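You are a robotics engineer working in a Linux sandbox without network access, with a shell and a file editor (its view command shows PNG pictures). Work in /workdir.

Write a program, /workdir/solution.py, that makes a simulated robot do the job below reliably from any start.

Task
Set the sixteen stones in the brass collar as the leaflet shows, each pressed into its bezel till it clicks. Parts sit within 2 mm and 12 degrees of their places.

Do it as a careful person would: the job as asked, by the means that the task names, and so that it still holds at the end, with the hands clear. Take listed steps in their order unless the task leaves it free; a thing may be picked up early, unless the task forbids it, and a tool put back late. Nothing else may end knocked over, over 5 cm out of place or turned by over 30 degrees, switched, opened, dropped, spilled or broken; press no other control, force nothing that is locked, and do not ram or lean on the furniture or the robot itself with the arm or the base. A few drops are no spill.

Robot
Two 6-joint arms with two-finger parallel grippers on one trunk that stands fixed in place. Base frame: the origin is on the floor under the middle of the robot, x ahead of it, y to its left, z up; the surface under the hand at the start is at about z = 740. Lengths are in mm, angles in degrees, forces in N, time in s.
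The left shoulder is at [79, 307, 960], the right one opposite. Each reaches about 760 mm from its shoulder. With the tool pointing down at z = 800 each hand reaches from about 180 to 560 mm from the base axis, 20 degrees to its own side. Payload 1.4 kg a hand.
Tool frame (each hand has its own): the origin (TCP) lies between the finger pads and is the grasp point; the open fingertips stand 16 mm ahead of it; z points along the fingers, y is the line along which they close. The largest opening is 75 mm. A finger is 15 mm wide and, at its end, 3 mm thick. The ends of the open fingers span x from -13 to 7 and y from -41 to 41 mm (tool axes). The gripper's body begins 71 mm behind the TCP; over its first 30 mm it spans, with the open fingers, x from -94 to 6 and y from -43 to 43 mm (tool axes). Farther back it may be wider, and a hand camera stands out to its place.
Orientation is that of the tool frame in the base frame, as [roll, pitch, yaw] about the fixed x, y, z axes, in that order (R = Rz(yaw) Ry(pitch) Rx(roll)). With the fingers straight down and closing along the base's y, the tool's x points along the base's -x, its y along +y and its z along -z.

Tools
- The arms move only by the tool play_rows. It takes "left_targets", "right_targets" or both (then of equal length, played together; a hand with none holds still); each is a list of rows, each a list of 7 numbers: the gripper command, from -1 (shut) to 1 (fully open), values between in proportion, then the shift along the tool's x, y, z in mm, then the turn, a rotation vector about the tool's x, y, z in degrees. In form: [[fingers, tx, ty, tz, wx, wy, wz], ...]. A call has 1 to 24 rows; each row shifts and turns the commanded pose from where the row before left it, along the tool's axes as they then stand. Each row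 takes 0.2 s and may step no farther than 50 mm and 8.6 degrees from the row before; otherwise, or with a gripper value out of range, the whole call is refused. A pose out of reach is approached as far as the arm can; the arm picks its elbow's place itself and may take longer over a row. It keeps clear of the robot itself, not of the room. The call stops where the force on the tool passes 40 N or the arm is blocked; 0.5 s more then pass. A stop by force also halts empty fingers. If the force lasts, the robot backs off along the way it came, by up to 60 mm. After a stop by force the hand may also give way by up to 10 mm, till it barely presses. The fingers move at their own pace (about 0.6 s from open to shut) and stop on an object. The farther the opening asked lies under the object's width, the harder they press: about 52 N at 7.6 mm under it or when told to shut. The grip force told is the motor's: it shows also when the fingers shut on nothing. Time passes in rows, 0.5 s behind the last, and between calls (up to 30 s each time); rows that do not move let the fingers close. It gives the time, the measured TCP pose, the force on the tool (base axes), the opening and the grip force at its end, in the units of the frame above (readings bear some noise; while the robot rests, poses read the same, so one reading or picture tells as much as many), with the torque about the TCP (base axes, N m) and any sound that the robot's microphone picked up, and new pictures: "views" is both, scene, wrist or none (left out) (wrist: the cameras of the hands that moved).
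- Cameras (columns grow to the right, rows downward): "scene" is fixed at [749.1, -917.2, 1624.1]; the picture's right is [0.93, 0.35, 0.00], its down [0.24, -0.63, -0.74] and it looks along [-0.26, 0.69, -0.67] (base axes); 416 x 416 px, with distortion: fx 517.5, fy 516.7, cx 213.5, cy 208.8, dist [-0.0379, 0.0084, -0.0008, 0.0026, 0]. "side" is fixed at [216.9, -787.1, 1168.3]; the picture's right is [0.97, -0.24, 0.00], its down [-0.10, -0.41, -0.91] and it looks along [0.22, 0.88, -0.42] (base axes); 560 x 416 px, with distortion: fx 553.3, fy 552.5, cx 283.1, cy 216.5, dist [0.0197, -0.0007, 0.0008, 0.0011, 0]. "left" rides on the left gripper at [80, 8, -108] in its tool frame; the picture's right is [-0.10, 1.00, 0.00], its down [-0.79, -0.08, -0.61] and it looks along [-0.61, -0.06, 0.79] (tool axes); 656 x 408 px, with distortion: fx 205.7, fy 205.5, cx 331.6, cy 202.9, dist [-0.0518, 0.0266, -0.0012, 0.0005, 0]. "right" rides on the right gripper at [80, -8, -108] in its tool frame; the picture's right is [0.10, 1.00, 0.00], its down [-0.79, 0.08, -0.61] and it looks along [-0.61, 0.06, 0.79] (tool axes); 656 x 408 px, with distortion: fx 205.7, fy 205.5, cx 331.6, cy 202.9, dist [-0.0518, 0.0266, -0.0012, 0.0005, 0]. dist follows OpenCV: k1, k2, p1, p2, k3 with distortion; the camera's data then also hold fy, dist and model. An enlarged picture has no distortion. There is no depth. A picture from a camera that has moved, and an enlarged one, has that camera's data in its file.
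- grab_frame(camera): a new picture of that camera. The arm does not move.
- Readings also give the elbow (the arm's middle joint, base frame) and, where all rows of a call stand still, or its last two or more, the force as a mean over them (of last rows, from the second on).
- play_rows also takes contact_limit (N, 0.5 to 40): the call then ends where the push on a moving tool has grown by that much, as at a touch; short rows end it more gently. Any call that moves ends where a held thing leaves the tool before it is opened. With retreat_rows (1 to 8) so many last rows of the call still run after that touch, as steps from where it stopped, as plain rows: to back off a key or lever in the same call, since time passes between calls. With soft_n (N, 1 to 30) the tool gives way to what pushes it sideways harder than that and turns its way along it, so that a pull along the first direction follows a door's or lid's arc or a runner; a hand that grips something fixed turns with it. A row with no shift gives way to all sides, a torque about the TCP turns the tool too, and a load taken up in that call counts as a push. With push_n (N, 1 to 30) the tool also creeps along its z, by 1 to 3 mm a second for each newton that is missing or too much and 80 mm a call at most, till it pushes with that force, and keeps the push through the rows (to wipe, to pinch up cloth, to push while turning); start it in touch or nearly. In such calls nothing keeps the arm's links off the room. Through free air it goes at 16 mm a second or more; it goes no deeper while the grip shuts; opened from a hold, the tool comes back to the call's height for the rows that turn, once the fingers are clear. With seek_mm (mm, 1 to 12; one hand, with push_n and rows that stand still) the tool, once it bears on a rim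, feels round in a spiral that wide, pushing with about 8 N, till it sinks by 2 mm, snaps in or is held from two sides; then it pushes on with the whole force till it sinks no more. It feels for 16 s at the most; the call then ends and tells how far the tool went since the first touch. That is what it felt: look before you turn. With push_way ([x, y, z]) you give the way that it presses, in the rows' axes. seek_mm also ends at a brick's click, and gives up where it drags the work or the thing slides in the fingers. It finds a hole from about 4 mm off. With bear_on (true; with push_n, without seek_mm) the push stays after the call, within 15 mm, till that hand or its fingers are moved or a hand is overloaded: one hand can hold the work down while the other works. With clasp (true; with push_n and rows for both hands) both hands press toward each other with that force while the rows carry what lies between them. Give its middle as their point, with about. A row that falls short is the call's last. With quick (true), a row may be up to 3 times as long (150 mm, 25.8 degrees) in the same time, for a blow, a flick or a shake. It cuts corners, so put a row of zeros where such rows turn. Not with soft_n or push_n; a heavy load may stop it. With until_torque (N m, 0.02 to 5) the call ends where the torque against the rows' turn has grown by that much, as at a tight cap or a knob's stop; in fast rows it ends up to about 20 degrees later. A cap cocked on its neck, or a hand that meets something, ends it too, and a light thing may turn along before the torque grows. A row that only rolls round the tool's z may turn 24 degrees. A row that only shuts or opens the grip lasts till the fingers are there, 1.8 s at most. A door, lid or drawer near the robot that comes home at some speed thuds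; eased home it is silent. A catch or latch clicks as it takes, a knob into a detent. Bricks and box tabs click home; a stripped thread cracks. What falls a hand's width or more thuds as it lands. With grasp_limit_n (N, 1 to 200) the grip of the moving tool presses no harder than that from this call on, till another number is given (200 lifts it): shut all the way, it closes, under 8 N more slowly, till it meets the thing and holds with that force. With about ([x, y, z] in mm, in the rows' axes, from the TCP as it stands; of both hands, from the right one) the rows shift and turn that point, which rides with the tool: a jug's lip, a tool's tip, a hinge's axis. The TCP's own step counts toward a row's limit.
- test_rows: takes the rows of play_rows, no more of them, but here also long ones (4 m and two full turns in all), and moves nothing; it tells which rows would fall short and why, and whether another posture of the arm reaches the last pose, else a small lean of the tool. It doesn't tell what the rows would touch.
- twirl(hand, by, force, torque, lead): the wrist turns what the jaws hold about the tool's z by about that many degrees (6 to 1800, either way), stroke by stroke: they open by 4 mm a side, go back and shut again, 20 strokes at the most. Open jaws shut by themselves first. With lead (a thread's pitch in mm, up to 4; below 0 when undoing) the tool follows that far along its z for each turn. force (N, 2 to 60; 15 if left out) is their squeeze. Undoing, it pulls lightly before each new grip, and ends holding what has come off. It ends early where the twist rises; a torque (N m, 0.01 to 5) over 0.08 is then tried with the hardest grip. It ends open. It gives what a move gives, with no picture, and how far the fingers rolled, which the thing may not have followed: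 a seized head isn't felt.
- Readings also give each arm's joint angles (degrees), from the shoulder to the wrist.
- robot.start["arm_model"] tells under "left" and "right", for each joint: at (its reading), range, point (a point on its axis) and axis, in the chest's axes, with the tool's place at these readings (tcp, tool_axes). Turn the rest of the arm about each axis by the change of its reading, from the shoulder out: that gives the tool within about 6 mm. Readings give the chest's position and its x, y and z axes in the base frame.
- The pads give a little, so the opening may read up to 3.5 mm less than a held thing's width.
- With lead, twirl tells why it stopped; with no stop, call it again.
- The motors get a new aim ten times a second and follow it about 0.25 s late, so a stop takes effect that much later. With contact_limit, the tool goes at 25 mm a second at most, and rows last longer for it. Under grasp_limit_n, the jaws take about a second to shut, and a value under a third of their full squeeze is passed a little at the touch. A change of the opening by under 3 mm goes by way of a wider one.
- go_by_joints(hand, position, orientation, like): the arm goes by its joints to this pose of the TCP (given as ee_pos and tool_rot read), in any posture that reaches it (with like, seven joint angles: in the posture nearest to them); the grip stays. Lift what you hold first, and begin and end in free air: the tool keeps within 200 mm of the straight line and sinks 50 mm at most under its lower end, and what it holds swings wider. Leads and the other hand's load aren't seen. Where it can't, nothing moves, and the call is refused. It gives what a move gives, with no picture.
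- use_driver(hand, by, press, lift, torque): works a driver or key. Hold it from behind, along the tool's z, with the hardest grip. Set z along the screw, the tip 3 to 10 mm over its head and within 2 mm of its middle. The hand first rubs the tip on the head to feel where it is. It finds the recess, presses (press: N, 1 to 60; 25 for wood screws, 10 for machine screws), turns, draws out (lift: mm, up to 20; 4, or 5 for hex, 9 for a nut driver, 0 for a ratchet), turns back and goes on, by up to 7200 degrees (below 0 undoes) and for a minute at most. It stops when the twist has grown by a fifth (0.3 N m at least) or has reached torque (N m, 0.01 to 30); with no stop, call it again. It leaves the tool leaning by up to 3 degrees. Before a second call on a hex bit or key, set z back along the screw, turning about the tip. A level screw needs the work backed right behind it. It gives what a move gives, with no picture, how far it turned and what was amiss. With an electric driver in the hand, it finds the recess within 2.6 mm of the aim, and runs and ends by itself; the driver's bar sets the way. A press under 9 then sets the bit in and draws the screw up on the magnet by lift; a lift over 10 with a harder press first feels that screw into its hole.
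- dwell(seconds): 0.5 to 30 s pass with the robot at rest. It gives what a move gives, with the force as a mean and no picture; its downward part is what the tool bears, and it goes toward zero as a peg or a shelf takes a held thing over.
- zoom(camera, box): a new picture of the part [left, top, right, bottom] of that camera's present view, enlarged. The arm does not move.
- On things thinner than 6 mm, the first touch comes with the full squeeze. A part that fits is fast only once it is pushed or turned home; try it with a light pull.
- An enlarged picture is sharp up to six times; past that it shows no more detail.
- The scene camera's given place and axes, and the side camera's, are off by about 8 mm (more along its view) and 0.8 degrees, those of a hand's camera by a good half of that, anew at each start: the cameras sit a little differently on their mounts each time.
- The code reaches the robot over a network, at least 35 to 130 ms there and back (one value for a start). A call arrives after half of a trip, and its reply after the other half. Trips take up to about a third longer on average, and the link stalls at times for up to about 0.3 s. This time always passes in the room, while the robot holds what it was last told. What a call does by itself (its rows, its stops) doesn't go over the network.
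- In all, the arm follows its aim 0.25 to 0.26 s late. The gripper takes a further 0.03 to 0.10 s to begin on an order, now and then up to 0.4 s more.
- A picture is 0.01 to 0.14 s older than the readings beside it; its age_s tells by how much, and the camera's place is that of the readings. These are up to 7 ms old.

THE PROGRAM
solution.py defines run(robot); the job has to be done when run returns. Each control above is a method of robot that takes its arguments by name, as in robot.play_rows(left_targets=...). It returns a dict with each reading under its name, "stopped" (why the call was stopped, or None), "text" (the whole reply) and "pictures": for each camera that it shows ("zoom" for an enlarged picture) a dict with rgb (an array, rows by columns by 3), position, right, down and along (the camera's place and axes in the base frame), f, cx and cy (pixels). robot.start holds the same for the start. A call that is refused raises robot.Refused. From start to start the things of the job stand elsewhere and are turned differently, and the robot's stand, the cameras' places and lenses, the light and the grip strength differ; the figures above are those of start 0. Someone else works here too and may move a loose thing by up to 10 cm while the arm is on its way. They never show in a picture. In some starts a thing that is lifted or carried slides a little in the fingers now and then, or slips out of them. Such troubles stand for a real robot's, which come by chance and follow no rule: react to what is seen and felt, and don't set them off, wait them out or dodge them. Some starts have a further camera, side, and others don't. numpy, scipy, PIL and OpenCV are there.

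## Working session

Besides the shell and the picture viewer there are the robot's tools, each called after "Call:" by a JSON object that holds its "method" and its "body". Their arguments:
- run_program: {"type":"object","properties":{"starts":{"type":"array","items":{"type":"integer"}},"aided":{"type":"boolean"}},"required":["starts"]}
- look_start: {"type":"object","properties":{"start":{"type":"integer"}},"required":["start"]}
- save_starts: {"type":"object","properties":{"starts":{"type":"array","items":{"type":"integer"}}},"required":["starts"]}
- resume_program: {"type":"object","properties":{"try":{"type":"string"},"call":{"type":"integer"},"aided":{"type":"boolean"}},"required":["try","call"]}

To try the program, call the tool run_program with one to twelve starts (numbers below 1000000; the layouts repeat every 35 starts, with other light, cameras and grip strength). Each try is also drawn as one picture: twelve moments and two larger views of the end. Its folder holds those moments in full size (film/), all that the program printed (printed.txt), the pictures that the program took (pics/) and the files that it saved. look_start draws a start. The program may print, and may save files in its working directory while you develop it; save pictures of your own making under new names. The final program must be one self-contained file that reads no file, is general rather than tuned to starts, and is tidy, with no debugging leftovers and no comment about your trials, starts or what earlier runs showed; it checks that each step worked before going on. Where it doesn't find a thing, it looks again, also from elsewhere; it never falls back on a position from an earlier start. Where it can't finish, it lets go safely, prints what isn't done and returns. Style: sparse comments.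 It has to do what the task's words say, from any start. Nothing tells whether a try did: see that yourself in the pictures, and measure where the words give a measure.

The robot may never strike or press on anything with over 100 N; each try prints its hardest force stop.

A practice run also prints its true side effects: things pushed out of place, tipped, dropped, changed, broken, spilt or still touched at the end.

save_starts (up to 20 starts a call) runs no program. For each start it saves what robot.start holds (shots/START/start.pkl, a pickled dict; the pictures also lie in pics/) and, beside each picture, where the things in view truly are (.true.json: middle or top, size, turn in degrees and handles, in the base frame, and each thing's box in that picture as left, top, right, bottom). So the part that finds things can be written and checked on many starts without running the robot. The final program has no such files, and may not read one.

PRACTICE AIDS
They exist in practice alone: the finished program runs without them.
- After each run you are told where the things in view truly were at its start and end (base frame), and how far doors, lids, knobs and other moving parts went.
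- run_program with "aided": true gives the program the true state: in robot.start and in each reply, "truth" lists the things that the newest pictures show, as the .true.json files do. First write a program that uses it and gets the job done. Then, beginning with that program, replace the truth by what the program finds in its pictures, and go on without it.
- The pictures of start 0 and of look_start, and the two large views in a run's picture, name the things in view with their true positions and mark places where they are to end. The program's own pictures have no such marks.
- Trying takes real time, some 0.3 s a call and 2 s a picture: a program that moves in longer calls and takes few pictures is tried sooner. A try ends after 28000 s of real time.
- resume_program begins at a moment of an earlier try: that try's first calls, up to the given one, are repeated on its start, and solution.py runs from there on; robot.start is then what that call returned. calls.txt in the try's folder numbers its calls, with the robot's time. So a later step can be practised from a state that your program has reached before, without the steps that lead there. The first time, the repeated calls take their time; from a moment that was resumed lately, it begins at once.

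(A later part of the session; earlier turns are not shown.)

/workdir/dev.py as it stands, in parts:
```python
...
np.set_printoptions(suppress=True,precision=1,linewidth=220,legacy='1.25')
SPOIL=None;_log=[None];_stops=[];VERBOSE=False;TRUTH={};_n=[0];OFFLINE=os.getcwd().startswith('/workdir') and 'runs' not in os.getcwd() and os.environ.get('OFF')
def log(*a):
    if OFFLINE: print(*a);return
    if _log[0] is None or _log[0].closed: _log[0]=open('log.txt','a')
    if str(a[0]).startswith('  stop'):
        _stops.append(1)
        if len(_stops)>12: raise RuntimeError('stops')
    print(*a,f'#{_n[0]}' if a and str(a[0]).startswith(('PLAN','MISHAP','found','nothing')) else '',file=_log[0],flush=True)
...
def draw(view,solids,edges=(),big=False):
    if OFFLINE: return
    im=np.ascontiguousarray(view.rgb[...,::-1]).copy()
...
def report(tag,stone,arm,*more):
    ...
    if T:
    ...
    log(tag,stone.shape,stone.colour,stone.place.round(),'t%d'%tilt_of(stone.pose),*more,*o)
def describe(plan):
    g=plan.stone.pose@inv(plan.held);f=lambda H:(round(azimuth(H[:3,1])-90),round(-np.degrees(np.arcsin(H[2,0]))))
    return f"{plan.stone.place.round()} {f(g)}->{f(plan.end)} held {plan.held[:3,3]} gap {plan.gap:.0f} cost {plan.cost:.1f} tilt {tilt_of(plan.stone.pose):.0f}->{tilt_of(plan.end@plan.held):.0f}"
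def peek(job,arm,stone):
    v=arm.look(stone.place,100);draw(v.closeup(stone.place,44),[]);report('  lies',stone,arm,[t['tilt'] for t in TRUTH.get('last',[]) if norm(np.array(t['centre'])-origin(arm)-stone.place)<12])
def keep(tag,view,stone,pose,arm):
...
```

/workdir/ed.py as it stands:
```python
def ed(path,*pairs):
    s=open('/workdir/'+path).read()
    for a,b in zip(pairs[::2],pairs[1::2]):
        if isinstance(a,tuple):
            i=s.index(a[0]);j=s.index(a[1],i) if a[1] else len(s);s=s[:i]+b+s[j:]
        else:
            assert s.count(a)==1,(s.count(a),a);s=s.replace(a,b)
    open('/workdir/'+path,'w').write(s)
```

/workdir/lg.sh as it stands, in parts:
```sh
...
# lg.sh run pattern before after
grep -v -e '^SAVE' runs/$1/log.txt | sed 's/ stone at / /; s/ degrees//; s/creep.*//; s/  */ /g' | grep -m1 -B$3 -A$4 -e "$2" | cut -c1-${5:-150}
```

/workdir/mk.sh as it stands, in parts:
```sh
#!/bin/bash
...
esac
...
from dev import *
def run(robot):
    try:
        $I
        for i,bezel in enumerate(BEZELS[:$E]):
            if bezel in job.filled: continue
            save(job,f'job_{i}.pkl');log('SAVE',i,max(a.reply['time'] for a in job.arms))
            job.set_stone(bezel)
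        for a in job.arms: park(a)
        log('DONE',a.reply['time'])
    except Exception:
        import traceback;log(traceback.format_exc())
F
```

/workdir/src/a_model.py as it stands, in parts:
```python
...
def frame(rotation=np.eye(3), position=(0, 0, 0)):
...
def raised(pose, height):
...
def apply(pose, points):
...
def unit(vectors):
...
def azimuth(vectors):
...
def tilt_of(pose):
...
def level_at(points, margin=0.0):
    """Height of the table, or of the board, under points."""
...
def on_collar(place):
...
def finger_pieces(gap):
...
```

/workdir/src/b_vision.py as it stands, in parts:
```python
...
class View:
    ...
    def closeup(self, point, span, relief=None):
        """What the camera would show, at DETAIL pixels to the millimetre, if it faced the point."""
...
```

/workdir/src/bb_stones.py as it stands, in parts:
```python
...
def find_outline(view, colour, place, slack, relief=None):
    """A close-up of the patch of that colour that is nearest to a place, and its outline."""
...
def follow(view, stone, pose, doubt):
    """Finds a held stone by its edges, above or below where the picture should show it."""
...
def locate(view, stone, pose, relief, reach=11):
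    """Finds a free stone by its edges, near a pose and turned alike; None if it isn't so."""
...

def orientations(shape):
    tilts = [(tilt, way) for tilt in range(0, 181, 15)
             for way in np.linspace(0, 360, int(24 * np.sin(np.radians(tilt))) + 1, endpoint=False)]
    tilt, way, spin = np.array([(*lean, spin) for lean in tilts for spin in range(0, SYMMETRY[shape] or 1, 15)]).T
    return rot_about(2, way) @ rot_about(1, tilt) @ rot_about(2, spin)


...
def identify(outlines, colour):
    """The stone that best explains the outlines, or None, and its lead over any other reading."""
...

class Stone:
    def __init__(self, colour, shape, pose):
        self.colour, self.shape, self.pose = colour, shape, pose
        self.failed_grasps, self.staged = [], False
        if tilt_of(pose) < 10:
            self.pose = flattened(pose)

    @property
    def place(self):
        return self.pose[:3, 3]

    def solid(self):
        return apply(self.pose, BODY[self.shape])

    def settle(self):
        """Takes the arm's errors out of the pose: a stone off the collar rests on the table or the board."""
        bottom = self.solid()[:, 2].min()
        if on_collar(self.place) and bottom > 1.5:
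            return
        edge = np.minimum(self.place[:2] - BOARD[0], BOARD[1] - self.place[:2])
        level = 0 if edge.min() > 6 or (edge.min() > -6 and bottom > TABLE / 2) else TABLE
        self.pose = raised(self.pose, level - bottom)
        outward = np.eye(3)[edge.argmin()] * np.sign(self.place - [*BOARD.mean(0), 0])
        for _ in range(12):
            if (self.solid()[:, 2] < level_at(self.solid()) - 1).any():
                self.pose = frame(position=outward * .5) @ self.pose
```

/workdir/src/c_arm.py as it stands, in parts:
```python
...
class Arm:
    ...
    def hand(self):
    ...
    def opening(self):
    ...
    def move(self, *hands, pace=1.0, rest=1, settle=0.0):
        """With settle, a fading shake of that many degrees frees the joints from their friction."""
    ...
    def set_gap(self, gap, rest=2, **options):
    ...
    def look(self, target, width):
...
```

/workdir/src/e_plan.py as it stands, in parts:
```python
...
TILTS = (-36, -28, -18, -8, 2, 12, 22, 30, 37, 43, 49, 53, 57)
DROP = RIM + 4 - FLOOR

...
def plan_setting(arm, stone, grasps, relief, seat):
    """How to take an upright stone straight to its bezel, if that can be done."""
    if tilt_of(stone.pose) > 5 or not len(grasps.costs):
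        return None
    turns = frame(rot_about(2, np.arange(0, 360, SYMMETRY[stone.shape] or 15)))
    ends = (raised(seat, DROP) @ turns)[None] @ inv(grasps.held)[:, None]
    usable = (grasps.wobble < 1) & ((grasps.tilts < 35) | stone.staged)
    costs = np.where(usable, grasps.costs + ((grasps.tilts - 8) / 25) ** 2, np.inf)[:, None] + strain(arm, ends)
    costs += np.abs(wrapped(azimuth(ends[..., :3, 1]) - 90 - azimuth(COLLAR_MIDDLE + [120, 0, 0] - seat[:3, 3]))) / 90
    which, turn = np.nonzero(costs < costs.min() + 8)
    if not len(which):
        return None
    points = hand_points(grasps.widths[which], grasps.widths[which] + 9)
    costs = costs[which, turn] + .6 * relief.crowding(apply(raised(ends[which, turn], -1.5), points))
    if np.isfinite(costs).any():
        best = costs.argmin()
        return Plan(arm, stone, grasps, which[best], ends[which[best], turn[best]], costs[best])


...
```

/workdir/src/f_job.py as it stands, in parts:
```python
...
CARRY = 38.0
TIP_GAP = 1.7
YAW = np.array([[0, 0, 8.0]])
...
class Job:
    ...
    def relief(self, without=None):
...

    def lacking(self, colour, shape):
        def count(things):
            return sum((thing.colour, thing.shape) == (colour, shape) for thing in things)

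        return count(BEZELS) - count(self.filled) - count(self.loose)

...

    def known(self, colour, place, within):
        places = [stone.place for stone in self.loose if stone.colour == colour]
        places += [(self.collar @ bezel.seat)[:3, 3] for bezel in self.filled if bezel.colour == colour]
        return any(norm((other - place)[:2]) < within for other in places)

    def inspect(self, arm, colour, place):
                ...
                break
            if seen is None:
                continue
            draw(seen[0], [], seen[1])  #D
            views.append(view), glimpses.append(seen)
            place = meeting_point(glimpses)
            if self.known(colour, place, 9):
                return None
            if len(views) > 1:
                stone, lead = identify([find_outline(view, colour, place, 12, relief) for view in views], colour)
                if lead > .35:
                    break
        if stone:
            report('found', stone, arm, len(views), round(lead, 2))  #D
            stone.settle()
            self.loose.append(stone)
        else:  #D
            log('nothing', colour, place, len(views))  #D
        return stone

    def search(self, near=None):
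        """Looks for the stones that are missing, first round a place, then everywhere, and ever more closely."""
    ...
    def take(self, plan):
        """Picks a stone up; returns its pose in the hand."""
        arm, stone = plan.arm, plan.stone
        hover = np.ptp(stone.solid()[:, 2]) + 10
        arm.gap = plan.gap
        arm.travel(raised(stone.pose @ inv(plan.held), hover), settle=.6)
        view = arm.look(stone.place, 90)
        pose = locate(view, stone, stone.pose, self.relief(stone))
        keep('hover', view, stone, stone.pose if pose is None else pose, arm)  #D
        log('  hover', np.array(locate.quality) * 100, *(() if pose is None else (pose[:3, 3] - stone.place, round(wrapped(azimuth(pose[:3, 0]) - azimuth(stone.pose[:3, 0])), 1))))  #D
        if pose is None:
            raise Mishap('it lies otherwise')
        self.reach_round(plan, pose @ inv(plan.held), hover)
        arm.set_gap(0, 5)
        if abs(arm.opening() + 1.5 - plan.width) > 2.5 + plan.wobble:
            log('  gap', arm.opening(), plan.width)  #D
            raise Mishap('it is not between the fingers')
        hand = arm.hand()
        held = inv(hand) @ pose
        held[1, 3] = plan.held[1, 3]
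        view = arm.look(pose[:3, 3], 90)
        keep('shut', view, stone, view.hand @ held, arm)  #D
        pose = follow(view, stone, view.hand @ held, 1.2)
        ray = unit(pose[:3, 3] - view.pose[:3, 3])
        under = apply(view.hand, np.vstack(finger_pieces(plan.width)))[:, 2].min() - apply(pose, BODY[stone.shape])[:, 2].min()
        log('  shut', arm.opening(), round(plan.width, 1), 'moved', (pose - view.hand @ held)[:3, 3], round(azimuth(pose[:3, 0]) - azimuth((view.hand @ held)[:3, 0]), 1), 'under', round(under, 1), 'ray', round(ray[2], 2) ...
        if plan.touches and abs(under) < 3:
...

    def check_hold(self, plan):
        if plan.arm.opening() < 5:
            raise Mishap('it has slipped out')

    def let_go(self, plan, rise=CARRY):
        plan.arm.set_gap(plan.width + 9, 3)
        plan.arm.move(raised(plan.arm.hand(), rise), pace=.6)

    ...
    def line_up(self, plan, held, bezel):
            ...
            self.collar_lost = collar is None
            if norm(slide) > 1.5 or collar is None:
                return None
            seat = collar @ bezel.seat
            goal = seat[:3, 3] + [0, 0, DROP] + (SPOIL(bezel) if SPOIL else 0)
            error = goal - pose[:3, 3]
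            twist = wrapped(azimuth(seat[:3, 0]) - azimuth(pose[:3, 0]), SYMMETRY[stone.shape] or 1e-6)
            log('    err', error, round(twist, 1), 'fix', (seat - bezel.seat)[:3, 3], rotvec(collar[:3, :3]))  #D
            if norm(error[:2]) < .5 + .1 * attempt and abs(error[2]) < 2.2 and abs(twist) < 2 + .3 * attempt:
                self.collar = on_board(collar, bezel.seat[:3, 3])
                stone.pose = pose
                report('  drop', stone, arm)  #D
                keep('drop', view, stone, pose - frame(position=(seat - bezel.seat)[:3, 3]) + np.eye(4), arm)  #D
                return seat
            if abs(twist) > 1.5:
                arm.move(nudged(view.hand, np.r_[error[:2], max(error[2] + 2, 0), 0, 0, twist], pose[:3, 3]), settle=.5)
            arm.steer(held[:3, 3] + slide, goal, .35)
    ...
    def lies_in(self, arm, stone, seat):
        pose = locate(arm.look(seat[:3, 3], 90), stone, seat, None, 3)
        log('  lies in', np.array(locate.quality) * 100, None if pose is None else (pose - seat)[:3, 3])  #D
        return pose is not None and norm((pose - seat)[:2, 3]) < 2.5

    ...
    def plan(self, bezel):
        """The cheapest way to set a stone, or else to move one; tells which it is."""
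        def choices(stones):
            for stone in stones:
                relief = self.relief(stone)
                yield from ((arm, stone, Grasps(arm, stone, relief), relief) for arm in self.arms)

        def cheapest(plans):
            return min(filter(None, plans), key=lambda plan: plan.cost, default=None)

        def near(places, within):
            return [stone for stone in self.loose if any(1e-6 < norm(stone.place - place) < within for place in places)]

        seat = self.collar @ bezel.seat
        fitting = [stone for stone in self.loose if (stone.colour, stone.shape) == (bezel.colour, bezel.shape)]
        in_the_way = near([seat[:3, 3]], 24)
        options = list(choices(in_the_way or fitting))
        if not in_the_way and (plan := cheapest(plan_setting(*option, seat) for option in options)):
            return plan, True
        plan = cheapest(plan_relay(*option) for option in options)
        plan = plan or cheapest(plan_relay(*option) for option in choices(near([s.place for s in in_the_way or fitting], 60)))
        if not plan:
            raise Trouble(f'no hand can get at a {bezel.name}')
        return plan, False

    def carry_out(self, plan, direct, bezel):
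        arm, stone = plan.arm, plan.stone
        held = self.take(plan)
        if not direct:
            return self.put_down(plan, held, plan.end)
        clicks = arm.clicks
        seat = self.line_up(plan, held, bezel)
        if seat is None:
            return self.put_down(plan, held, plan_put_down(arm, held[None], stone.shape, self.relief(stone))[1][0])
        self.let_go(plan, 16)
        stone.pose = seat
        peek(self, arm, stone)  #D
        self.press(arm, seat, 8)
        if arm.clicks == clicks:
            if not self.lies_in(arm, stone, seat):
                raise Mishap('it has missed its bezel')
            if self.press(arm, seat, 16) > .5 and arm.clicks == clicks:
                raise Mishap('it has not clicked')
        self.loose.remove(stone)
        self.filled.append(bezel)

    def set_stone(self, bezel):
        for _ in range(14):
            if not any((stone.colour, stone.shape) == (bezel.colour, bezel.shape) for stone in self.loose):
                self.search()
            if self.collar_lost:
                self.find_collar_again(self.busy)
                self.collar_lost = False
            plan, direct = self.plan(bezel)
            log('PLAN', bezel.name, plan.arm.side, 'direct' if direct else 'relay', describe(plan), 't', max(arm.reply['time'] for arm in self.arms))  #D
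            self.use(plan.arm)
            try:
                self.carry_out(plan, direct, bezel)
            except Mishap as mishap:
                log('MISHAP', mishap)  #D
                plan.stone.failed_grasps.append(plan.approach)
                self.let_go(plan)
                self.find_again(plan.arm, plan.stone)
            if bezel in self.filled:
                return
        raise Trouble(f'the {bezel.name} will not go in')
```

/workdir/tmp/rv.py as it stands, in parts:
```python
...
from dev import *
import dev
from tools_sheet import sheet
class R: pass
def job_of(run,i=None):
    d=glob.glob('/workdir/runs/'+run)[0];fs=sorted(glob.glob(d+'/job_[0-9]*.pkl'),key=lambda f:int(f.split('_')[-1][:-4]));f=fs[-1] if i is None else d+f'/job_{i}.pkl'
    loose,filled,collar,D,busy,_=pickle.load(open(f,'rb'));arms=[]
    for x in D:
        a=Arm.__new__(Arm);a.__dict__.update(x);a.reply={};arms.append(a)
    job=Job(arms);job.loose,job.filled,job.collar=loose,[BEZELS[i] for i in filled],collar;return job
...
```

```bash
cd /workdir && grep -v -e '^SAVE' -e '  err' -e 'steer' runs/030_start15/log.txt | sed 's/ stone at / /; s/ degrees//; s/held.*gap/gap/; s/  */ /g' | grep -B8 -A62 -m1 missed | grep -v -e '^search' -e touch | cut -c1-140; grep -B8 -A3 'shut 14.8 15.0 moved .* under -2.7' runs/030_start6/log.txt | cut -c1-150 | head -9;  grep -B22 'MISHAP.*209' runs/030_start6/log.txt | head -16 | cut -c1-150
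```

```text
 shut 18.2 19.1 moved [-0.5 0.5 -1.4] -1.8 under -0.5 ray -0.44 [5.2 6.8] 
 over [ 0.3 -0.2 0.2] [6.1 6.5] [341. 2.5] 
 over [-0.2 0. -0.1] [5.4 6.3] [311. 2.2] 
 drop square blue [-49. 62. 15.] t0 | d [-1.5 2.6 1.9] yaw -1.0 
 lies square blue [-49. 61. 8.] t0 [17] | d [-1.9 2.3 -1.2] yaw 7.1 WRONG square blue stone 17 
 press [0.3 0.3 1.2] [-5.4 1.5 7.9] 
 lies in [68.7 73.7 14.5] [-2. 4.3 5.8] 
MISHAP it has missed its bezel #125
found square blue [-48. 74. 19.] t165 5 0.69 | d [-1.5 15.3 10.1] yaw 4.3 WRONG square blue stone 17 #130
PLAN square blue 52 left relay [-48. 74. 19.] (-3, 57)->(-105, -36) gap 31 cost 16.0 tilt 166->101 t 1048.3 #130
 hover [ 49.8 0. 100. ] 
MISHAP it lies otherwise #131
nothing blue [-46. 60.2 5.5] 5 #136
nothing blue [-46.2 59.4 5. ] 5 #141
found square blue [-49. 64. 12.] t17 2 0.41 | d [-1.9 4.6 3.2] yaw -0.2 #143
PLAN square blue 52 left relay [-49. 64. 12.] (-7, 12)->(0, -8) gap 23 cost 3.5 tilt 18->2 t 1155.1 #143
 hover [64.6 78.8 11.3] [-1.3 -2.6 0.8] 0.5 
 gap 18.2 15.052431180846675 
MISHAP it is not between the fingers #144
nothing blue [-44.2 61.8 6.1] 5 #149
nothing blue [-45. 62. 6.6] 5 #154
found square blue [-45. 71. 18.] t10 3 0.46 | d [0.5 9.7 7.8] yaw 1.0 #157
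PLAN square blue 52 left relay [-45. 71. 18.] (37, 12)->(-45, 2) gap 36 cost 2.9 tilt 11->7 t 1270.0 #157
 hover [ 55.7 0.3 100. ] 
MISHAP it lies otherwise #158
nothing blue [-45.1 61.9 7. ] 5 #163
nothing blue [-44.5 61.5 6.2] 5 #168
nothing blue [-43.8 62.3 5.9] 5 #173
found square blue [-49. 61. 12.] t10 3 0.6 | d [-2.8 0.4 2.1] yaw 1.6 #176
PLAN square blue 52 left relay [-49. 61. 12.] (-52, 30)->(-45, 22) gap 36 cost 3.8 tilt 10->8 t 1424.3 #176
 hover [59.1 78.5 8. ] [-0.4 5.4 1.3] -1.8 
MISHAP the fingers do not get round it #177
nothing blue [-45.7 62.2 8. ] 5 #182
nothing blue [-44.1 61.5 7.5] 5 #187
found square blue [-47. 68. 16.] t10 4 0.79 | d [-0.6 7. 6.3] yaw 0.8 #191
PLAN square blue 52 left relay [-47. 68. 16.] (-8, 12)->(-90, 2) gap 31 cost 2.0 tilt 11->1 t 1544.2 #191
 hover [62.7 77.2 8.8] [-2.1 -4.6 -2.1] -0.4 
MISHAP the fingers do not get round it #192
nothing blue [-46.5 63.2 3.7] 5 #197
nothing blue [-47.4 62.4 4.7] 5 #202
found square blue [-48. 68. 15.] t0 4 1.12 | d [-0.6 6.8 6.1] yaw -0.4 #206
PLAN square blue 52 left relay [-48. 68. 15.] (-44, 12)->(-45, 12) gap 35 cost 1.6 tilt 0->0 t 1671.5 #206
 hover [70.1 74.7 7. ] [-1.9 -3.1 -1.5] 0.2 
MISHAP the fingers do not get round it #207
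nothing blue [-46.2 62.7 4.8] 5 #212
found square blue [-47. 71. 17.] t0 3 0.93 | d [0.3 9.7 7.9] yaw -1.2 #215
PLAN square blue 52 left relay [-47. 71. 17.] (45, 2)->(-45, 2) gap 35 cost 1.4 tilt 0->0 t 1755.7 #215
 hover [50.8 82.3 3.9] [ -0.6 -10.4 -3.3] 0.9 
  drop oval blue [-107.  -36.   17.] t0 | d [-2.5 -1.   1.9] yaw -1.0  
  lies oval blue [-108.  -36.    9.] t0 [0] | d [-0.7 -0.2 -0.2] yaw -0.1  
    heard: snap 
  press [-1.2 -0.9  1. ] [0.2 1.6 9.1] 
SAVE 4 679.1 
PLAN small white stone at 26 degrees left direct [-112.  292.    6.] (8, 12)->(-15, 12) held [-5.2  0.  -5. ] gap 31 cost 0.8 tilt 0->0 t 679.1 #77
  hover [88.5 88.3  3. ] [ 0.1 -0.4  2.1] 0.1 
  touch [-2.3 -0.4 -1.5] [-0.9  0.1  2.1] 
  shut 14.8 15.0 moved [ 1.3 -0.2  1.3] 0.0 under -2.7 ray -0.67 [5.2 6.1] 
  over [-0.1  0.  -0.1] [5.6 6.8] [152.    2.2] 
    err [ 2.3 -1.4  0.4] 0.0 fix [-0.5  0.8  1.3] [-0.1  0.  -0.3] 
  over [-0.1 -0.4 -0.1] [5.5 6.6] [149.   2.] 
    err [ 0.1 -0.5 -0.5] 0.0 fix [-0.7 -0.   1.3] [-0.1  0.  -0.4] 
  drop small red [-17.  77.  17.] t0 | d [-0.   0.7  0.8] yaw -0.0  
  lies small red [-17.  76.   9.] t0 [0] | d [-0.9  1.3 -0.2] yaw -0.0  
    heard: snap 
  press [-1.1  0.2 -0.8] [ 6.5 -1.7  7.9] 
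SAVE 15 1570.7 
PLAN small red stone at -78 degrees right direct [-239.  146.   -6.] (62, 30)->(45, 30) held [-4.7  0.  -4.2] gap 31 cost 1.8 tilt 0->0 t 1570.7 #201
  hover [77.7 91.5  8.8] [ 2.  -1.6  3.9] -1.5 
  touch [-0.7 -0.5  0.2] [-2.  -2.9  2.9] 
  shut 14.1 15.0 moved [0.1 0.6 1.1] 0.0 under -0.9 ray -0.43 [6.1 6.4] 
  over [-0.1  0.2 -0.1] [5.5 6.1] [142.    3.1] 
    err [-0.3  0.3 -2.3] -0.0 fix [-1.9  0.1  1.4] [ 0.   0.  -0.2] 
   steer left [ 0.2 -0.6  0. ] 
```

```bash
cd /workdir && cat sh.py && python sh.py runs/030_start15 7 0.75 $(for i in 126 127 128 129 130 132 133 134 135 136 142 143 144 177; do printf "d%04d.jpg " $i; done) && ls runs/030_start15/d01[2-3]*
```

```text
import sys,cv2,glob,os
from tools_sheet import sheet
d=sys.argv[1];cols=int(sys.argv[2]);sc=float(sys.argv[3])
if d=='last': d=sorted(glob.glob('runs/*'))[-1]
ims=[]
for n in sys.argv[4:]:
    for f in sorted(glob.glob(f'{d}/{n}.png')+glob.glob(f'{d}/{n}.jpg')):
        im=cv2.resize(cv2.imread(f),None,fx=sc,fy=sc,interpolation=cv2.INTER_AREA);cv2.putText(im,os.path.basename(f)[:-4],(3,14),0,.5,(0,255,0),1);ims.append(im)
cv2.imwrite('tmp/a.png',sheet(ims,cols));print(len(ims))Traceback (most recent call last):
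  File "/workdir/sh.py", line 9, in <module>
    cv2.imwrite('tmp/a.png',sheet(ims,cols));print(len(ims))
                            ~~~~~^^^^^^^^^^
  File "/workdir/tools_sheet.py", line 3, in sheet
    H=max(i.shape[0] for i in ims);W=max(i.shape[1] for i in ims)
ValueError: max() iterable argument is empty
```

View /workdir/tmp/a.png

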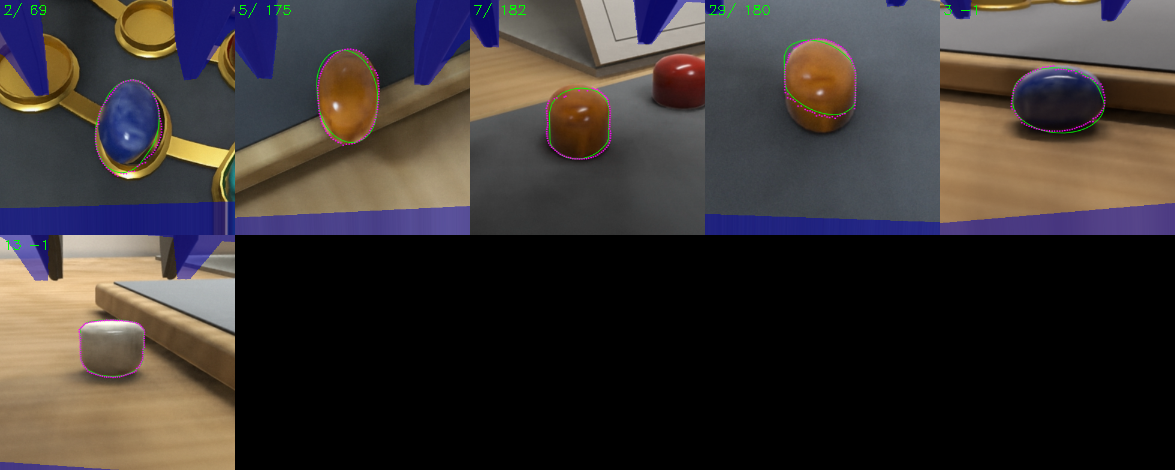

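```bash
cd /workdir && python sh.py runs/030_start15 6 0.8 d0125 'd012[6-9]' d0130 'd013[2-6]' d0143
```

```text
12
```

View /workdir/tmp/a.png

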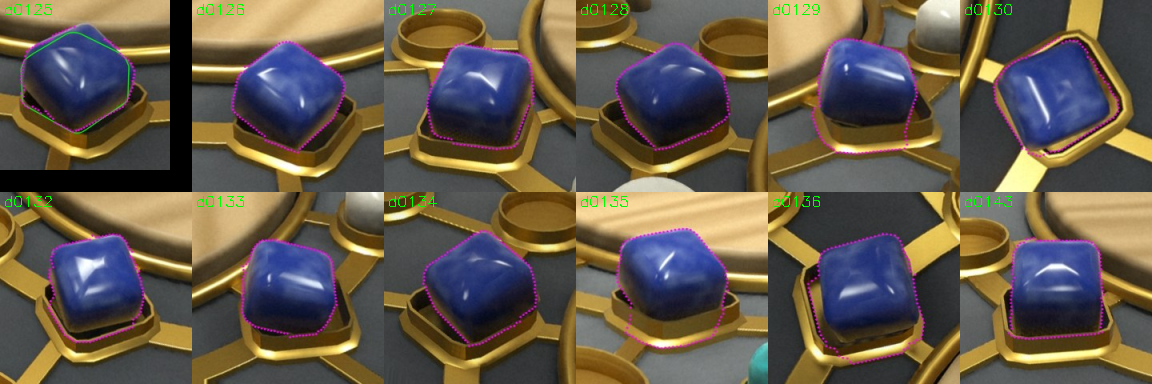

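```bash
cd /workdir && cat bias.py; python - <<'F'
import glob,re,numpy as np
np.set_printoptions(suppress=True,precision=2,linewidth=200)
num=lambda s:[float(x) for x in re.findall(r'-?\d+\.?\d*(?:e-?\d+)?',s)]
for run,gap in (('027',1.0),('030',1.7)):
    R=[]
    for d in glob.glob(f'runs/{run}*'):
        for l in open(d+'/log.txt'):
            if l.startswith('PLAN'): m=re.search(r'\((\S+), (\S+)\)->\((\S+), (\S+)\) held \[(.*?)\]',l);h=float(m[3]);tilt=float(m[2]);held=num(m[5]);place=num(l.split('[')[1].split(']')[0])
            if l.startswith('  touch'): t=num(l)
            if l.startswith('  shut'): u=num(l.split('under')[1])[:2];mv=num(l.split('moved')[1])[:3]
            if l.startswith('    err'): fix=num(l.split('fix')[1])[:3];err=num(l)[:3]
            if l.startswith('  drop') and 'WRONG' not in l: dd=np.array(num(l.split('| d')[1])[:3]);p=np.array(num(l.split('[')[1].split(']')[0]))
            if l.startswith('  lies ') and '| d' in l and 'WRONG' not in l:
                e=dd-np.array(num(l.split('| d')[1])[:3])
                a=np.array([np.cos(np.radians(h)),np.sin(np.radians(h))])
                R.append([(dd-fix)[:2]@a,(dd-fix)[2],u[0],u[1],t[2],t[5],tilt,place[2],mv[2]])
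    R=np.array(R);print(run,len(R),'mean',R.mean(0),'sd',R.std(0));print(np.corrcoef(R.T)[:2])
    for lo,hi in ((-9,-1),(-1,0),(0,1),(1,2),(2,3),(3,9)):
        s=R[(R[:,2]>=lo)&(R[:,2]<hi)]
        if len(s): print(' under',lo,hi,len(s),s[:,:2].mean(0),s[:,:2].std(0))
F
```

```text
import sys,glob,re
import numpy as np
np.set_printoptions(suppress=True,precision=1,linewidth=200)
V=lambda s:np.array(s.split(),float);R=[];C=[]
for d in sorted(glob.glob('runs/'+sys.argv[1]+'*')):
    for blk in open(d+'/log.txt').read().split('PLAN')[1:]:
        C+=[V(x) for x in re.findall(r'over.*creep \[(.*?)\]',blk)]
        m=re.search(r'(left|right) direct.*->\((-?\d+), (-?\d+)\)',blk);dr=re.search(r'drop.*d \[(.*?)\] yaw (\S+)',blk);li=re.search(r'lies .*t0 \[(.*?)\] \| d \[(.*?)\]',blk)
        if not(m and dr and li): continue
        u=float(re.search(r'under (\S+)',blk)[1]);e=V(re.findall(r'err \[(.*?)\]',blk)[-1]);h=np.radians(int(m[2]));b=V(dr[1])-V(li[2]);c,s=np.cos(h),np.sin(h)
        tl=max(V(li[1].replace(',',' ')),default=99);sl=V(re.findall(r'over \[(.*?)\]',blk)[-1])
        R.append([int(d.split('start')[1]),m[1]=='left',int(m[3]),c*b[0]+s*b[1],-s*b[0]+c*b[1],b[2],u,tl,*e,sl[0],'heard: snap' in blk])
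R=np.array(R);ok=R[:,7]<3
print('n',len(R),'tilted',R[~ok][:,[0,2,3,4,5,6,7,8,9,10,12]],sep='\n')
for t in np.unique(R[:,2]):
    r=R[ok&(R[:,2]==t)]
    if len(r): print('tilt',t,len(r),'bias',r[:,3:7].mean(0),'sd',r[:,3:7].std(0),'slide',r[:,11].mean().round(2))
for n in np.unique(R[:,0]):
    for s in (1,0):
        r=R[ok&(R[:,0]==n)&(R[:,1]==s)]
        if len(r)>2: print(n,s,len(r),r[:,3:7].mean(0),end=' | ')
027 121 mean [-0.87  0.61  0.4  -0.6   0.1   2.97 18.56 -1.34 -0.38] sd [0.93 0.61 0.88 0.12 0.95 1.09 8.98 5.85 0.53]
[[ 1.   -0.44  0.11  0.09  0.23  0.05  0.06 -0.23  0.21]
 [-0.44  1.   -0.24 -0.04 -0.41 -0.03 -0.05  0.3  -0.31]]
 under -9 -1 5 [-0.17  0.76] [1.04 0.94]
 under -1 0 33 [-0.97  0.72] [0.82 0.43]
 under 0 1 52 [-1.09  0.7 ] [0.83 0.53]
 under 1 2 27 [-0.56  0.38] [1.06 0.67]
 under 2 3 4 [-0.24 -0.12] [0.76 0.88]
030 134 mean [-0.39  0.06  0.16 -0.56 -0.14  4.32 21.56 -1.61 -0.39] sd [ 0.94  0.68  0.77  0.14  0.87  1.34 11.67  5.78  0.55]
[[ 1.   -0.61 -0.06  0.1   0.36  0.12  0.09 -0.33  0.55]
 [-0.61  1.    0.03 -0.23 -0.34 -0.25 -0.21  0.42 -0.53]]
 under -9 -1 7 [-0.32  0.03] [0.32 0.72]
 under -1 0 45 [-0.28 -0.04] [1.04 0.7 ]
 under 0 1 62 [-0.5   0.18] [1.   0.67]
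 under 1 2 20 [-0.32 -0.09] [0.54 0.56]
```

```bash
cd /workdir && cat > tmp/reg.py <<'F'
import glob,re,numpy as np,sys
np.set_printoptions(suppress=True,precision=2,linewidth=200)
num=lambda s:[float(x) for x in re.findall(r'-?\d+\.?\d*(?:e-?\d+)?',s)]
R=[]
for run in sys.argv[1:]:
    gap=1.0 if run=='027' else 1.7
    for d in glob.glob(f'runs/{run}*'):
        for l in open(d+'/log.txt'):
            if l.startswith('PLAN'): m=re.search(r'\((\S+), (\S+)\)->\((\S+), (\S+)\) held \[(.*?)\]',l);h=float(m[3]);h0=float(m[1]);tilt=float(m[2]);held=num(m[5]);place=num(l.split('[')[1].split(']')[0]);side='left' in l;w=l.split()[1:3]
            if l.startswith('  touch'): t=num(l)
            if l.startswith('  shut'): u=num(l.split('under')[1])[:2];mv=np.array(num(l.split('moved')[1])[:3]);op=num(l)[:2]
            if l.startswith('    err'): fix=num(l.split('fix')[1])[:3];err=num(l)[:3]
            if l.startswith('  drop'): bad='WRONG' in l;dd=np.array(num(l.split('| d')[1])[:3])
            if l.startswith('  lies ') and '| d' in l and 'WRONG' not in l and not bad and tilt<35 and held[2]<-2.5:
                e=dd-np.array(num(l.split('| d')[1])[:3])
                a=np.array([np.cos(np.radians(h)),np.sin(np.radians(h))]);rz=u[1];rx=np.sqrt(1-rz**2)
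                depth=e[:2]@a*rx+(e[2]-1.5)*rz;corr=rz*(u[0]-gap)/(rz**2+.2)
                R.append([depth,depth-corr,u[0]/rz,1/rz,mv[2]/rx,t[2],place[2]>0,tilt/20,op[0]-op[1],w[0]=='small',w[0]=='large',w[0]=='square',run=='027',held[2]])
R=np.array(R,float);N='u/rz 1/rz moved touchz board tilt squeeze small large square r27 heldz'.split()
print(len(R),'now',R[:,0].mean(),R[:,0].std(),'uncorrected',R[:,1].mean(),R[:,1].std())
for cols in ([0],[0,1],[2],[0,1,2],[0,1,2,3],[0,1,2,4],[0,1,2,6],[0,1,2,7,8,9],range(12)):
    cols=list(cols);A=np.c_[R[:,2:][:,cols],np.ones(len(R))];x=np.linalg.lstsq(A,R[:,1],rcond=None)[0]
    print(round((A@x-R[:,1]).std(),2),*[f'{N[c]} {v:.2f}' for c,v in zip(cols,x)],'const %.2f'%x[-1])
F
python tmp/reg.py 027 030
```

```text
240 now -0.517029684115816 1.0191050339609753 uncorrected -1.6785878653715447 1.298488330623925
0.97 u/rz -0.61 const -1.99
0.96 u/rz -0.63 1/rz 0.34 const -1.40
 ** On entry to DLASCL parameter number  4 had an illegal value
 ** On entry to DLASCL parameter number  4 had an illegal value
 ** On entry to DLASCL parameter number  4 had an illegal value
 ** On entry to DLASCL parameter number  5 had an illegal value
 ** On entry to DLASCL parameter number  4 had an illegal value/workdir/tmp/reg.py:18: RuntimeWarning: divide by zero encountered in scalar divide
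  R.append([depth,depth-corr,u[0]/rz,1/rz,mv[2]/rx,t[2],place[2]>0,tilt/20,op[0]-op[1],w[0]=='small',w[0]=='large',w[0]=='square',run=='027',held[2]])
Traceback (most recent call last):
  File "/workdir/tmp/reg.py", line 22, in <module>
    cols=list(cols);A=np.c_[R[:,2:][:,cols],np.ones(len(R))];x=np.linalg.lstsq(A,R[:,1],rcond=None)[0]
                                                               ~~~~~~~~~~~~~~~^^^^^^^^^^^^^^^^^^^^^
numpy.linalg.LinAlgError: SVD did not converge in Linear Least Squares
```

```bash
cd /workdir && sed -i 's/and tilt<35 and held\[2\]<-2.5:/and tilt<35 and held[2]<-2.5 and -.95<u[1]<-.2:/' tmp/reg.py && python tmp/reg.py 027 030
```

```text
238 now -0.513277060855622 1.0222665302910183 uncorrected -1.6557863043441234 1.279363283028399
0.97 u/rz -0.60 const -1.98
0.96 u/rz -0.62 1/rz 0.39 const -1.31
1.22 moved 0.56 const -1.39
0.78 u/rz -0.69 1/rz 0.20 moved 0.84 const -1.28
0.77 u/rz -0.41 1/rz 0.04 moved 0.42 touchz 0.52 const -1.60
0.76 u/rz -0.64 1/rz 0.08 moved 0.71 board -0.50 const -1.33
0.77 u/rz -0.72 1/rz 0.26 moved 0.83 squeeze 0.68 const -0.25
0.78 u/rz -0.70 1/rz 0.24 moved 0.85 small 0.14 large 0.10 square 0.13 const -1.30
0.73 u/rz -0.46 1/rz 0.49 moved 0.40 touchz 0.37 board -0.44 tilt 0.56 squeeze 0.93 small -0.02 large 0.07 square -0.41 r27 0.06 heldz -0.21 const -0.89
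```

```bash
cd /workdir && cat >> tmp/reg.py <<'F'
rz=1/R[:,3];u=R[:,2]*rz;mz=R[:,4]*np.sqrt(1-rz**2)
for k in (.05,.1,.15,.2,.3):
  for f in (.7,1):
    best=min((np.sqrt(((R[:,1]+rz*(u+f*mz-G)/(rz**2+k))**2).mean()),G) for G in np.arange(0,3,.05));print(k,f,np.round(best,2),end=' | ')
e=R[:,1]+rz*(u+mz-1.3)/(rz**2+.15);print('\n',np.percentile(e,[0,1,5,50,95,99,100]),np.percentile(u+mz,[0,1,5,50,95,99,100]))
for lo,hi in((0,.2),(.5,.7),(1,1.2),(1.4,2),(-3,-.1)):
    s=(R[:,7]>=lo)&(R[:,7]<=hi);print(lo*20,s.sum(),e[s].mean().round(2),e[s].std().round(2))
F
python tmp/reg.py 027 030 | tail -7
```

```text
0.05 0.7 [0.83 1.1 ] | 0.05 1 [0.88 0.95] | 0.1 0.7 [0.8  1.25] | 0.1 1 [0.82 1.15] | 0.15 0.7 [0.8 1.4] | 0.15 1 [0.8 1.3] | 0.2 0.7 [0.8  1.55] | 0.2 1 [0.8  1.45] | 0.3 0.7 [0.83 1.85] | 0.3 1 [0.82 1.75] | 
 [-2.   -1.68 -1.28 -0.06  1.44  2.16  2.28] [-2.4  -1.9  -1.4  -0.2   1.41  1.76  2.5 ]
0 23 -0.43 0.84
10.0 60 -0.18 0.76
20 89 0.05 0.77
28.0 65 0.26 0.76
-60 1 -0.34 0.0
```

```bash
cd /workdir && python - <<'F'
from ed import ed
ed('src/e_plan.py',"DROP = RIM + 4 - FLOOR","DROP = RIM + 3 - FLOOR",
"    if tilt_of(stone.pose) > 5 or not len(grasps.costs):\n        return None\n    turns",
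"    overhangs = stone.place[2] > 0 and (level_at(stone.solid()) < 0).any()\n    if tilt_of(stone.pose) > 5 or overhangs or not len(grasps.costs):\n        return None\n    turns")
ed('src/bb_stones.py',
("class Stone:","        if tilt_of(pose) < 10:"),
'''class Stone:
    """A loose stone. Of one that lies on the collar only the place is known; it passes for a large one."""

    def __init__(self, colour, shape, pose):
        self.colour, self.shape, self.pose = colour, shape or 'large', pose
        self.vague, self.failed_grasps, self.staged = shape is None, [], False
''',
"""        bottom = self.solid()[:, 2].min()
        if on_collar(self.place) and bottom > 1.5:
            return
""","""        bottom = self.solid()[:, 2].min()
""",
"a stone off the collar rests on","the stone rests on")
ed('src/f_job.py',
"TIP_GAP = 1.7","TIP_GAP = 1.3",
("    def lacking(self","    def known(self"),
'''    def fitting(self, colour, shape):
        return [stone for stone in self.loose if (stone.colour, stone.shape, stone.vague) == (colour, shape, False)]

    def lacking(self, colour, shape):
        empty = [bezel for bezel in BEZELS if (bezel.colour, bezel.shape) == (colour, shape) and bezel not in self.filled]
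        return len(empty) - len(self.fitting(colour, shape))

    def wanted(self):
        return {colour for colour, shapes in SHAPES.items()
                if sum(max(self.lacking(colour, shape), 0) for shape in shapes)
                > sum(stone.vague and stone.colour == colour for stone in self.loose)}

''',
("            if len(views) > 1:\n                stone, lead","        else:  #D\n            log('nothing'"),
"""            if on_collar(place):
                stone = Stone(colour, None, frame(position=np.maximum(place, [-999, -999, 7]))) if len(views) > 2 else None
                lead = 0  #D
                if len(views) > 3:
                    break
            elif len(views) > 1:
                stone, lead = identify([find_outline(view, colour, place, 12, relief) for view in views], colour)
                if lead > .35:
                    break
        if stone:
            report('vague' if stone.vague else 'found', stone, arm, len(views), round(lead, 2))  #D
            if not stone.vague:
                stone.settle()
            self.loose.append(stone)
""",
"        pose = locate(view, stone, stone.pose, self.relief(stone))\n",
"        pose = stone.pose if stone.vague else locate(view, stone, stone.pose, self.relief(stone))\n",
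"        if abs(arm.opening() + 1.5 - plan.width) > 2.5 + plan.wobble:","        if abs(arm.opening() + 1.5 - plan.width) > (10 if stone.vague else 2.5 + plan.wobble):",
("        hand = arm.hand()\n        held = inv(hand) @ pose","    def check_hold"),
'''        held = inv(arm.hand()) @ pose
        held[1, 3] = plan.held[1, 3]
        held = held if stone.vague else self.measure_hold(plan, held)
        arm.move(raised(arm.hand(), CARRY - arm.hand()[2, 3]), pace=.6)
        return held

    def measure_hold(self, plan, held):
        """A picture tells the line on which a grasped stone lies; the fingertips on the ground tell how far along."""
        arm, stone = plan.arm, plan.stone
        view = arm.look((arm.hand() @ held)[:3, 3], 90)
        keep('shut', view, stone, view.hand @ held, arm)  #D
        pose = follow(view, stone, view.hand @ held, 1.2)
        ray = unit(pose[:3, 3] - view.pose[:3, 3])
        tips, bottom = (apply(view.hand, points)[:, 2].min()
                        for points in (np.vstack(finger_pieces(plan.width)), apply(held, BODY[stone.shape])))
        log('  shut', arm.opening(), round(plan.width, 1), 'moved', (pose - view.hand @ held)[:3, 3], round(azimuth(pose[:3, 0]) - azimuth((view.hand @ held)[:3, 0]), 1), 'under', round(tips - bottom, 1), 'ray', round(ray[2], 2), np.array(follow.quality) * 10)  #D
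        if plan.touches:
            pose[:3, 3] += ray * ray[2] * np.clip(tips - bottom - TIP_GAP, -4, 3) / (ray[2] ** 2 + .15)
        return inv(view.hand) @ pose

''',
"plan.arm.set_gap(plan.width + 9, 3)","plan.arm.set_gap(max(plan.width, plan.arm.opening()) + 9, 3)",
"abs(error[2]) < 2.2 and","abs(error[2]) < 1.9 + .1 * attempt and",
("        fitting = [stone for stone in self.loose if (stone.colour, stone.shape) == (bezel","        options = list"),
"""        fitting = self.fitting(bezel.colour, bezel.shape)
        in_the_way = [stone for stone in self.loose if stone.vague]
""",
"            if not any((stone.colour, stone.shape) == (bezel.colour, bezel.shape) for stone in self.loose):",
"            if not self.fitting(bezel.colour, bezel.shape):",
"        peek(self, arm, stone)  #D\n","        peek(self, arm, stone, seat)  #D\n")
ed('dev.py',"def peek(job,arm,stone):\n    v=arm.look(stone.place,100);draw(v.closeup(stone.place,44),[]);",
"def peek(job,arm,stone,seat):\n    job.lies_in(arm,stone,seat);",
"SPOIL=None;","SPOIL=None;locate=None;")
ed('src/f_job.py',
"        pose = locate(arm.look(seat[:3, 3], 90), stone, seat, None, 3)\n",
"        view = arm.look(seat[:3, 3], 90)\n        keep('lies', view, stone, seat, arm)  #D\n        pose = locate(view, stone, seat, None, 3)\n",
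"log('  lies in',","log('  in?',")
ed('src/bb_stones.py',"def orientations(shape):","locate.quality = [0, 0, 0]  #D\ndef orientations(shape):")
ed('dev.py',"locate=None;","")
s=open('mk.sh').read()
s=s.replace("def run(robot):\n    try:","""import dev
_seen={};_rng=np.random.default_rng(${SEED:-0})
def _spoil(bezel):
    if bezel not in _seen: _seen[bezel]=[np.r_[unit(_rng.normal(size=2))*_rng.uniform(2.5,8),_rng.uniform(0,4)],dev._plans[0]]
    return _seen[bezel][0]*(_seen[bezel][1]==dev._plans[0])*(BEZELS.index(bezel)%${SPOIL:-99}==${SPOIL:-0}-1)
dev.SPOIL=_spoil
def run(robot):
    try:""")
open('mk.sh','w').write(s)
ed('dev.py',"def describe(plan):\n","_plans=[0]\ndef describe(plan):\n    _plans[0]+=1\n")
F
SPOIL=2 ./mk.sh fresh; cat solution.py; python -c "import solution"
```

```text
import sys; sys.path.insert(0,'/workdir')
from dev import *
import dev
_seen={};_rng=np.random.default_rng(0)
def _spoil(bezel):
    if bezel not in _seen: _seen[bezel]=[np.r_[unit(_rng.normal(size=2))*_rng.uniform(2.5,8),_rng.uniform(0,4)],dev._plans[0]]
    return _seen[bezel][0]*(_seen[bezel][1]==dev._plans[0])*(BEZELS.index(bezel)%2==2-1)
dev.SPOIL=_spoil
def run(robot):
    try:
        job=Job(calibrated_arms(robot));save(job,'job_c.pkl');log('SAVE c',job.arms[1].reply['time']);job.search()
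        for i,bezel in enumerate(BEZELS[:16]):
            if bezel in job.filled: continue
            save(job,f'job_{i}.pkl');log('SAVE',i,max(a.reply['time'] for a in job.arms))
            job.set_stone(bezel)
        for a in job.arms: park(a)
        log('DONE',a.reply['time'])
    except Exception:
        import traceback;log(traceback.format_exc())
```

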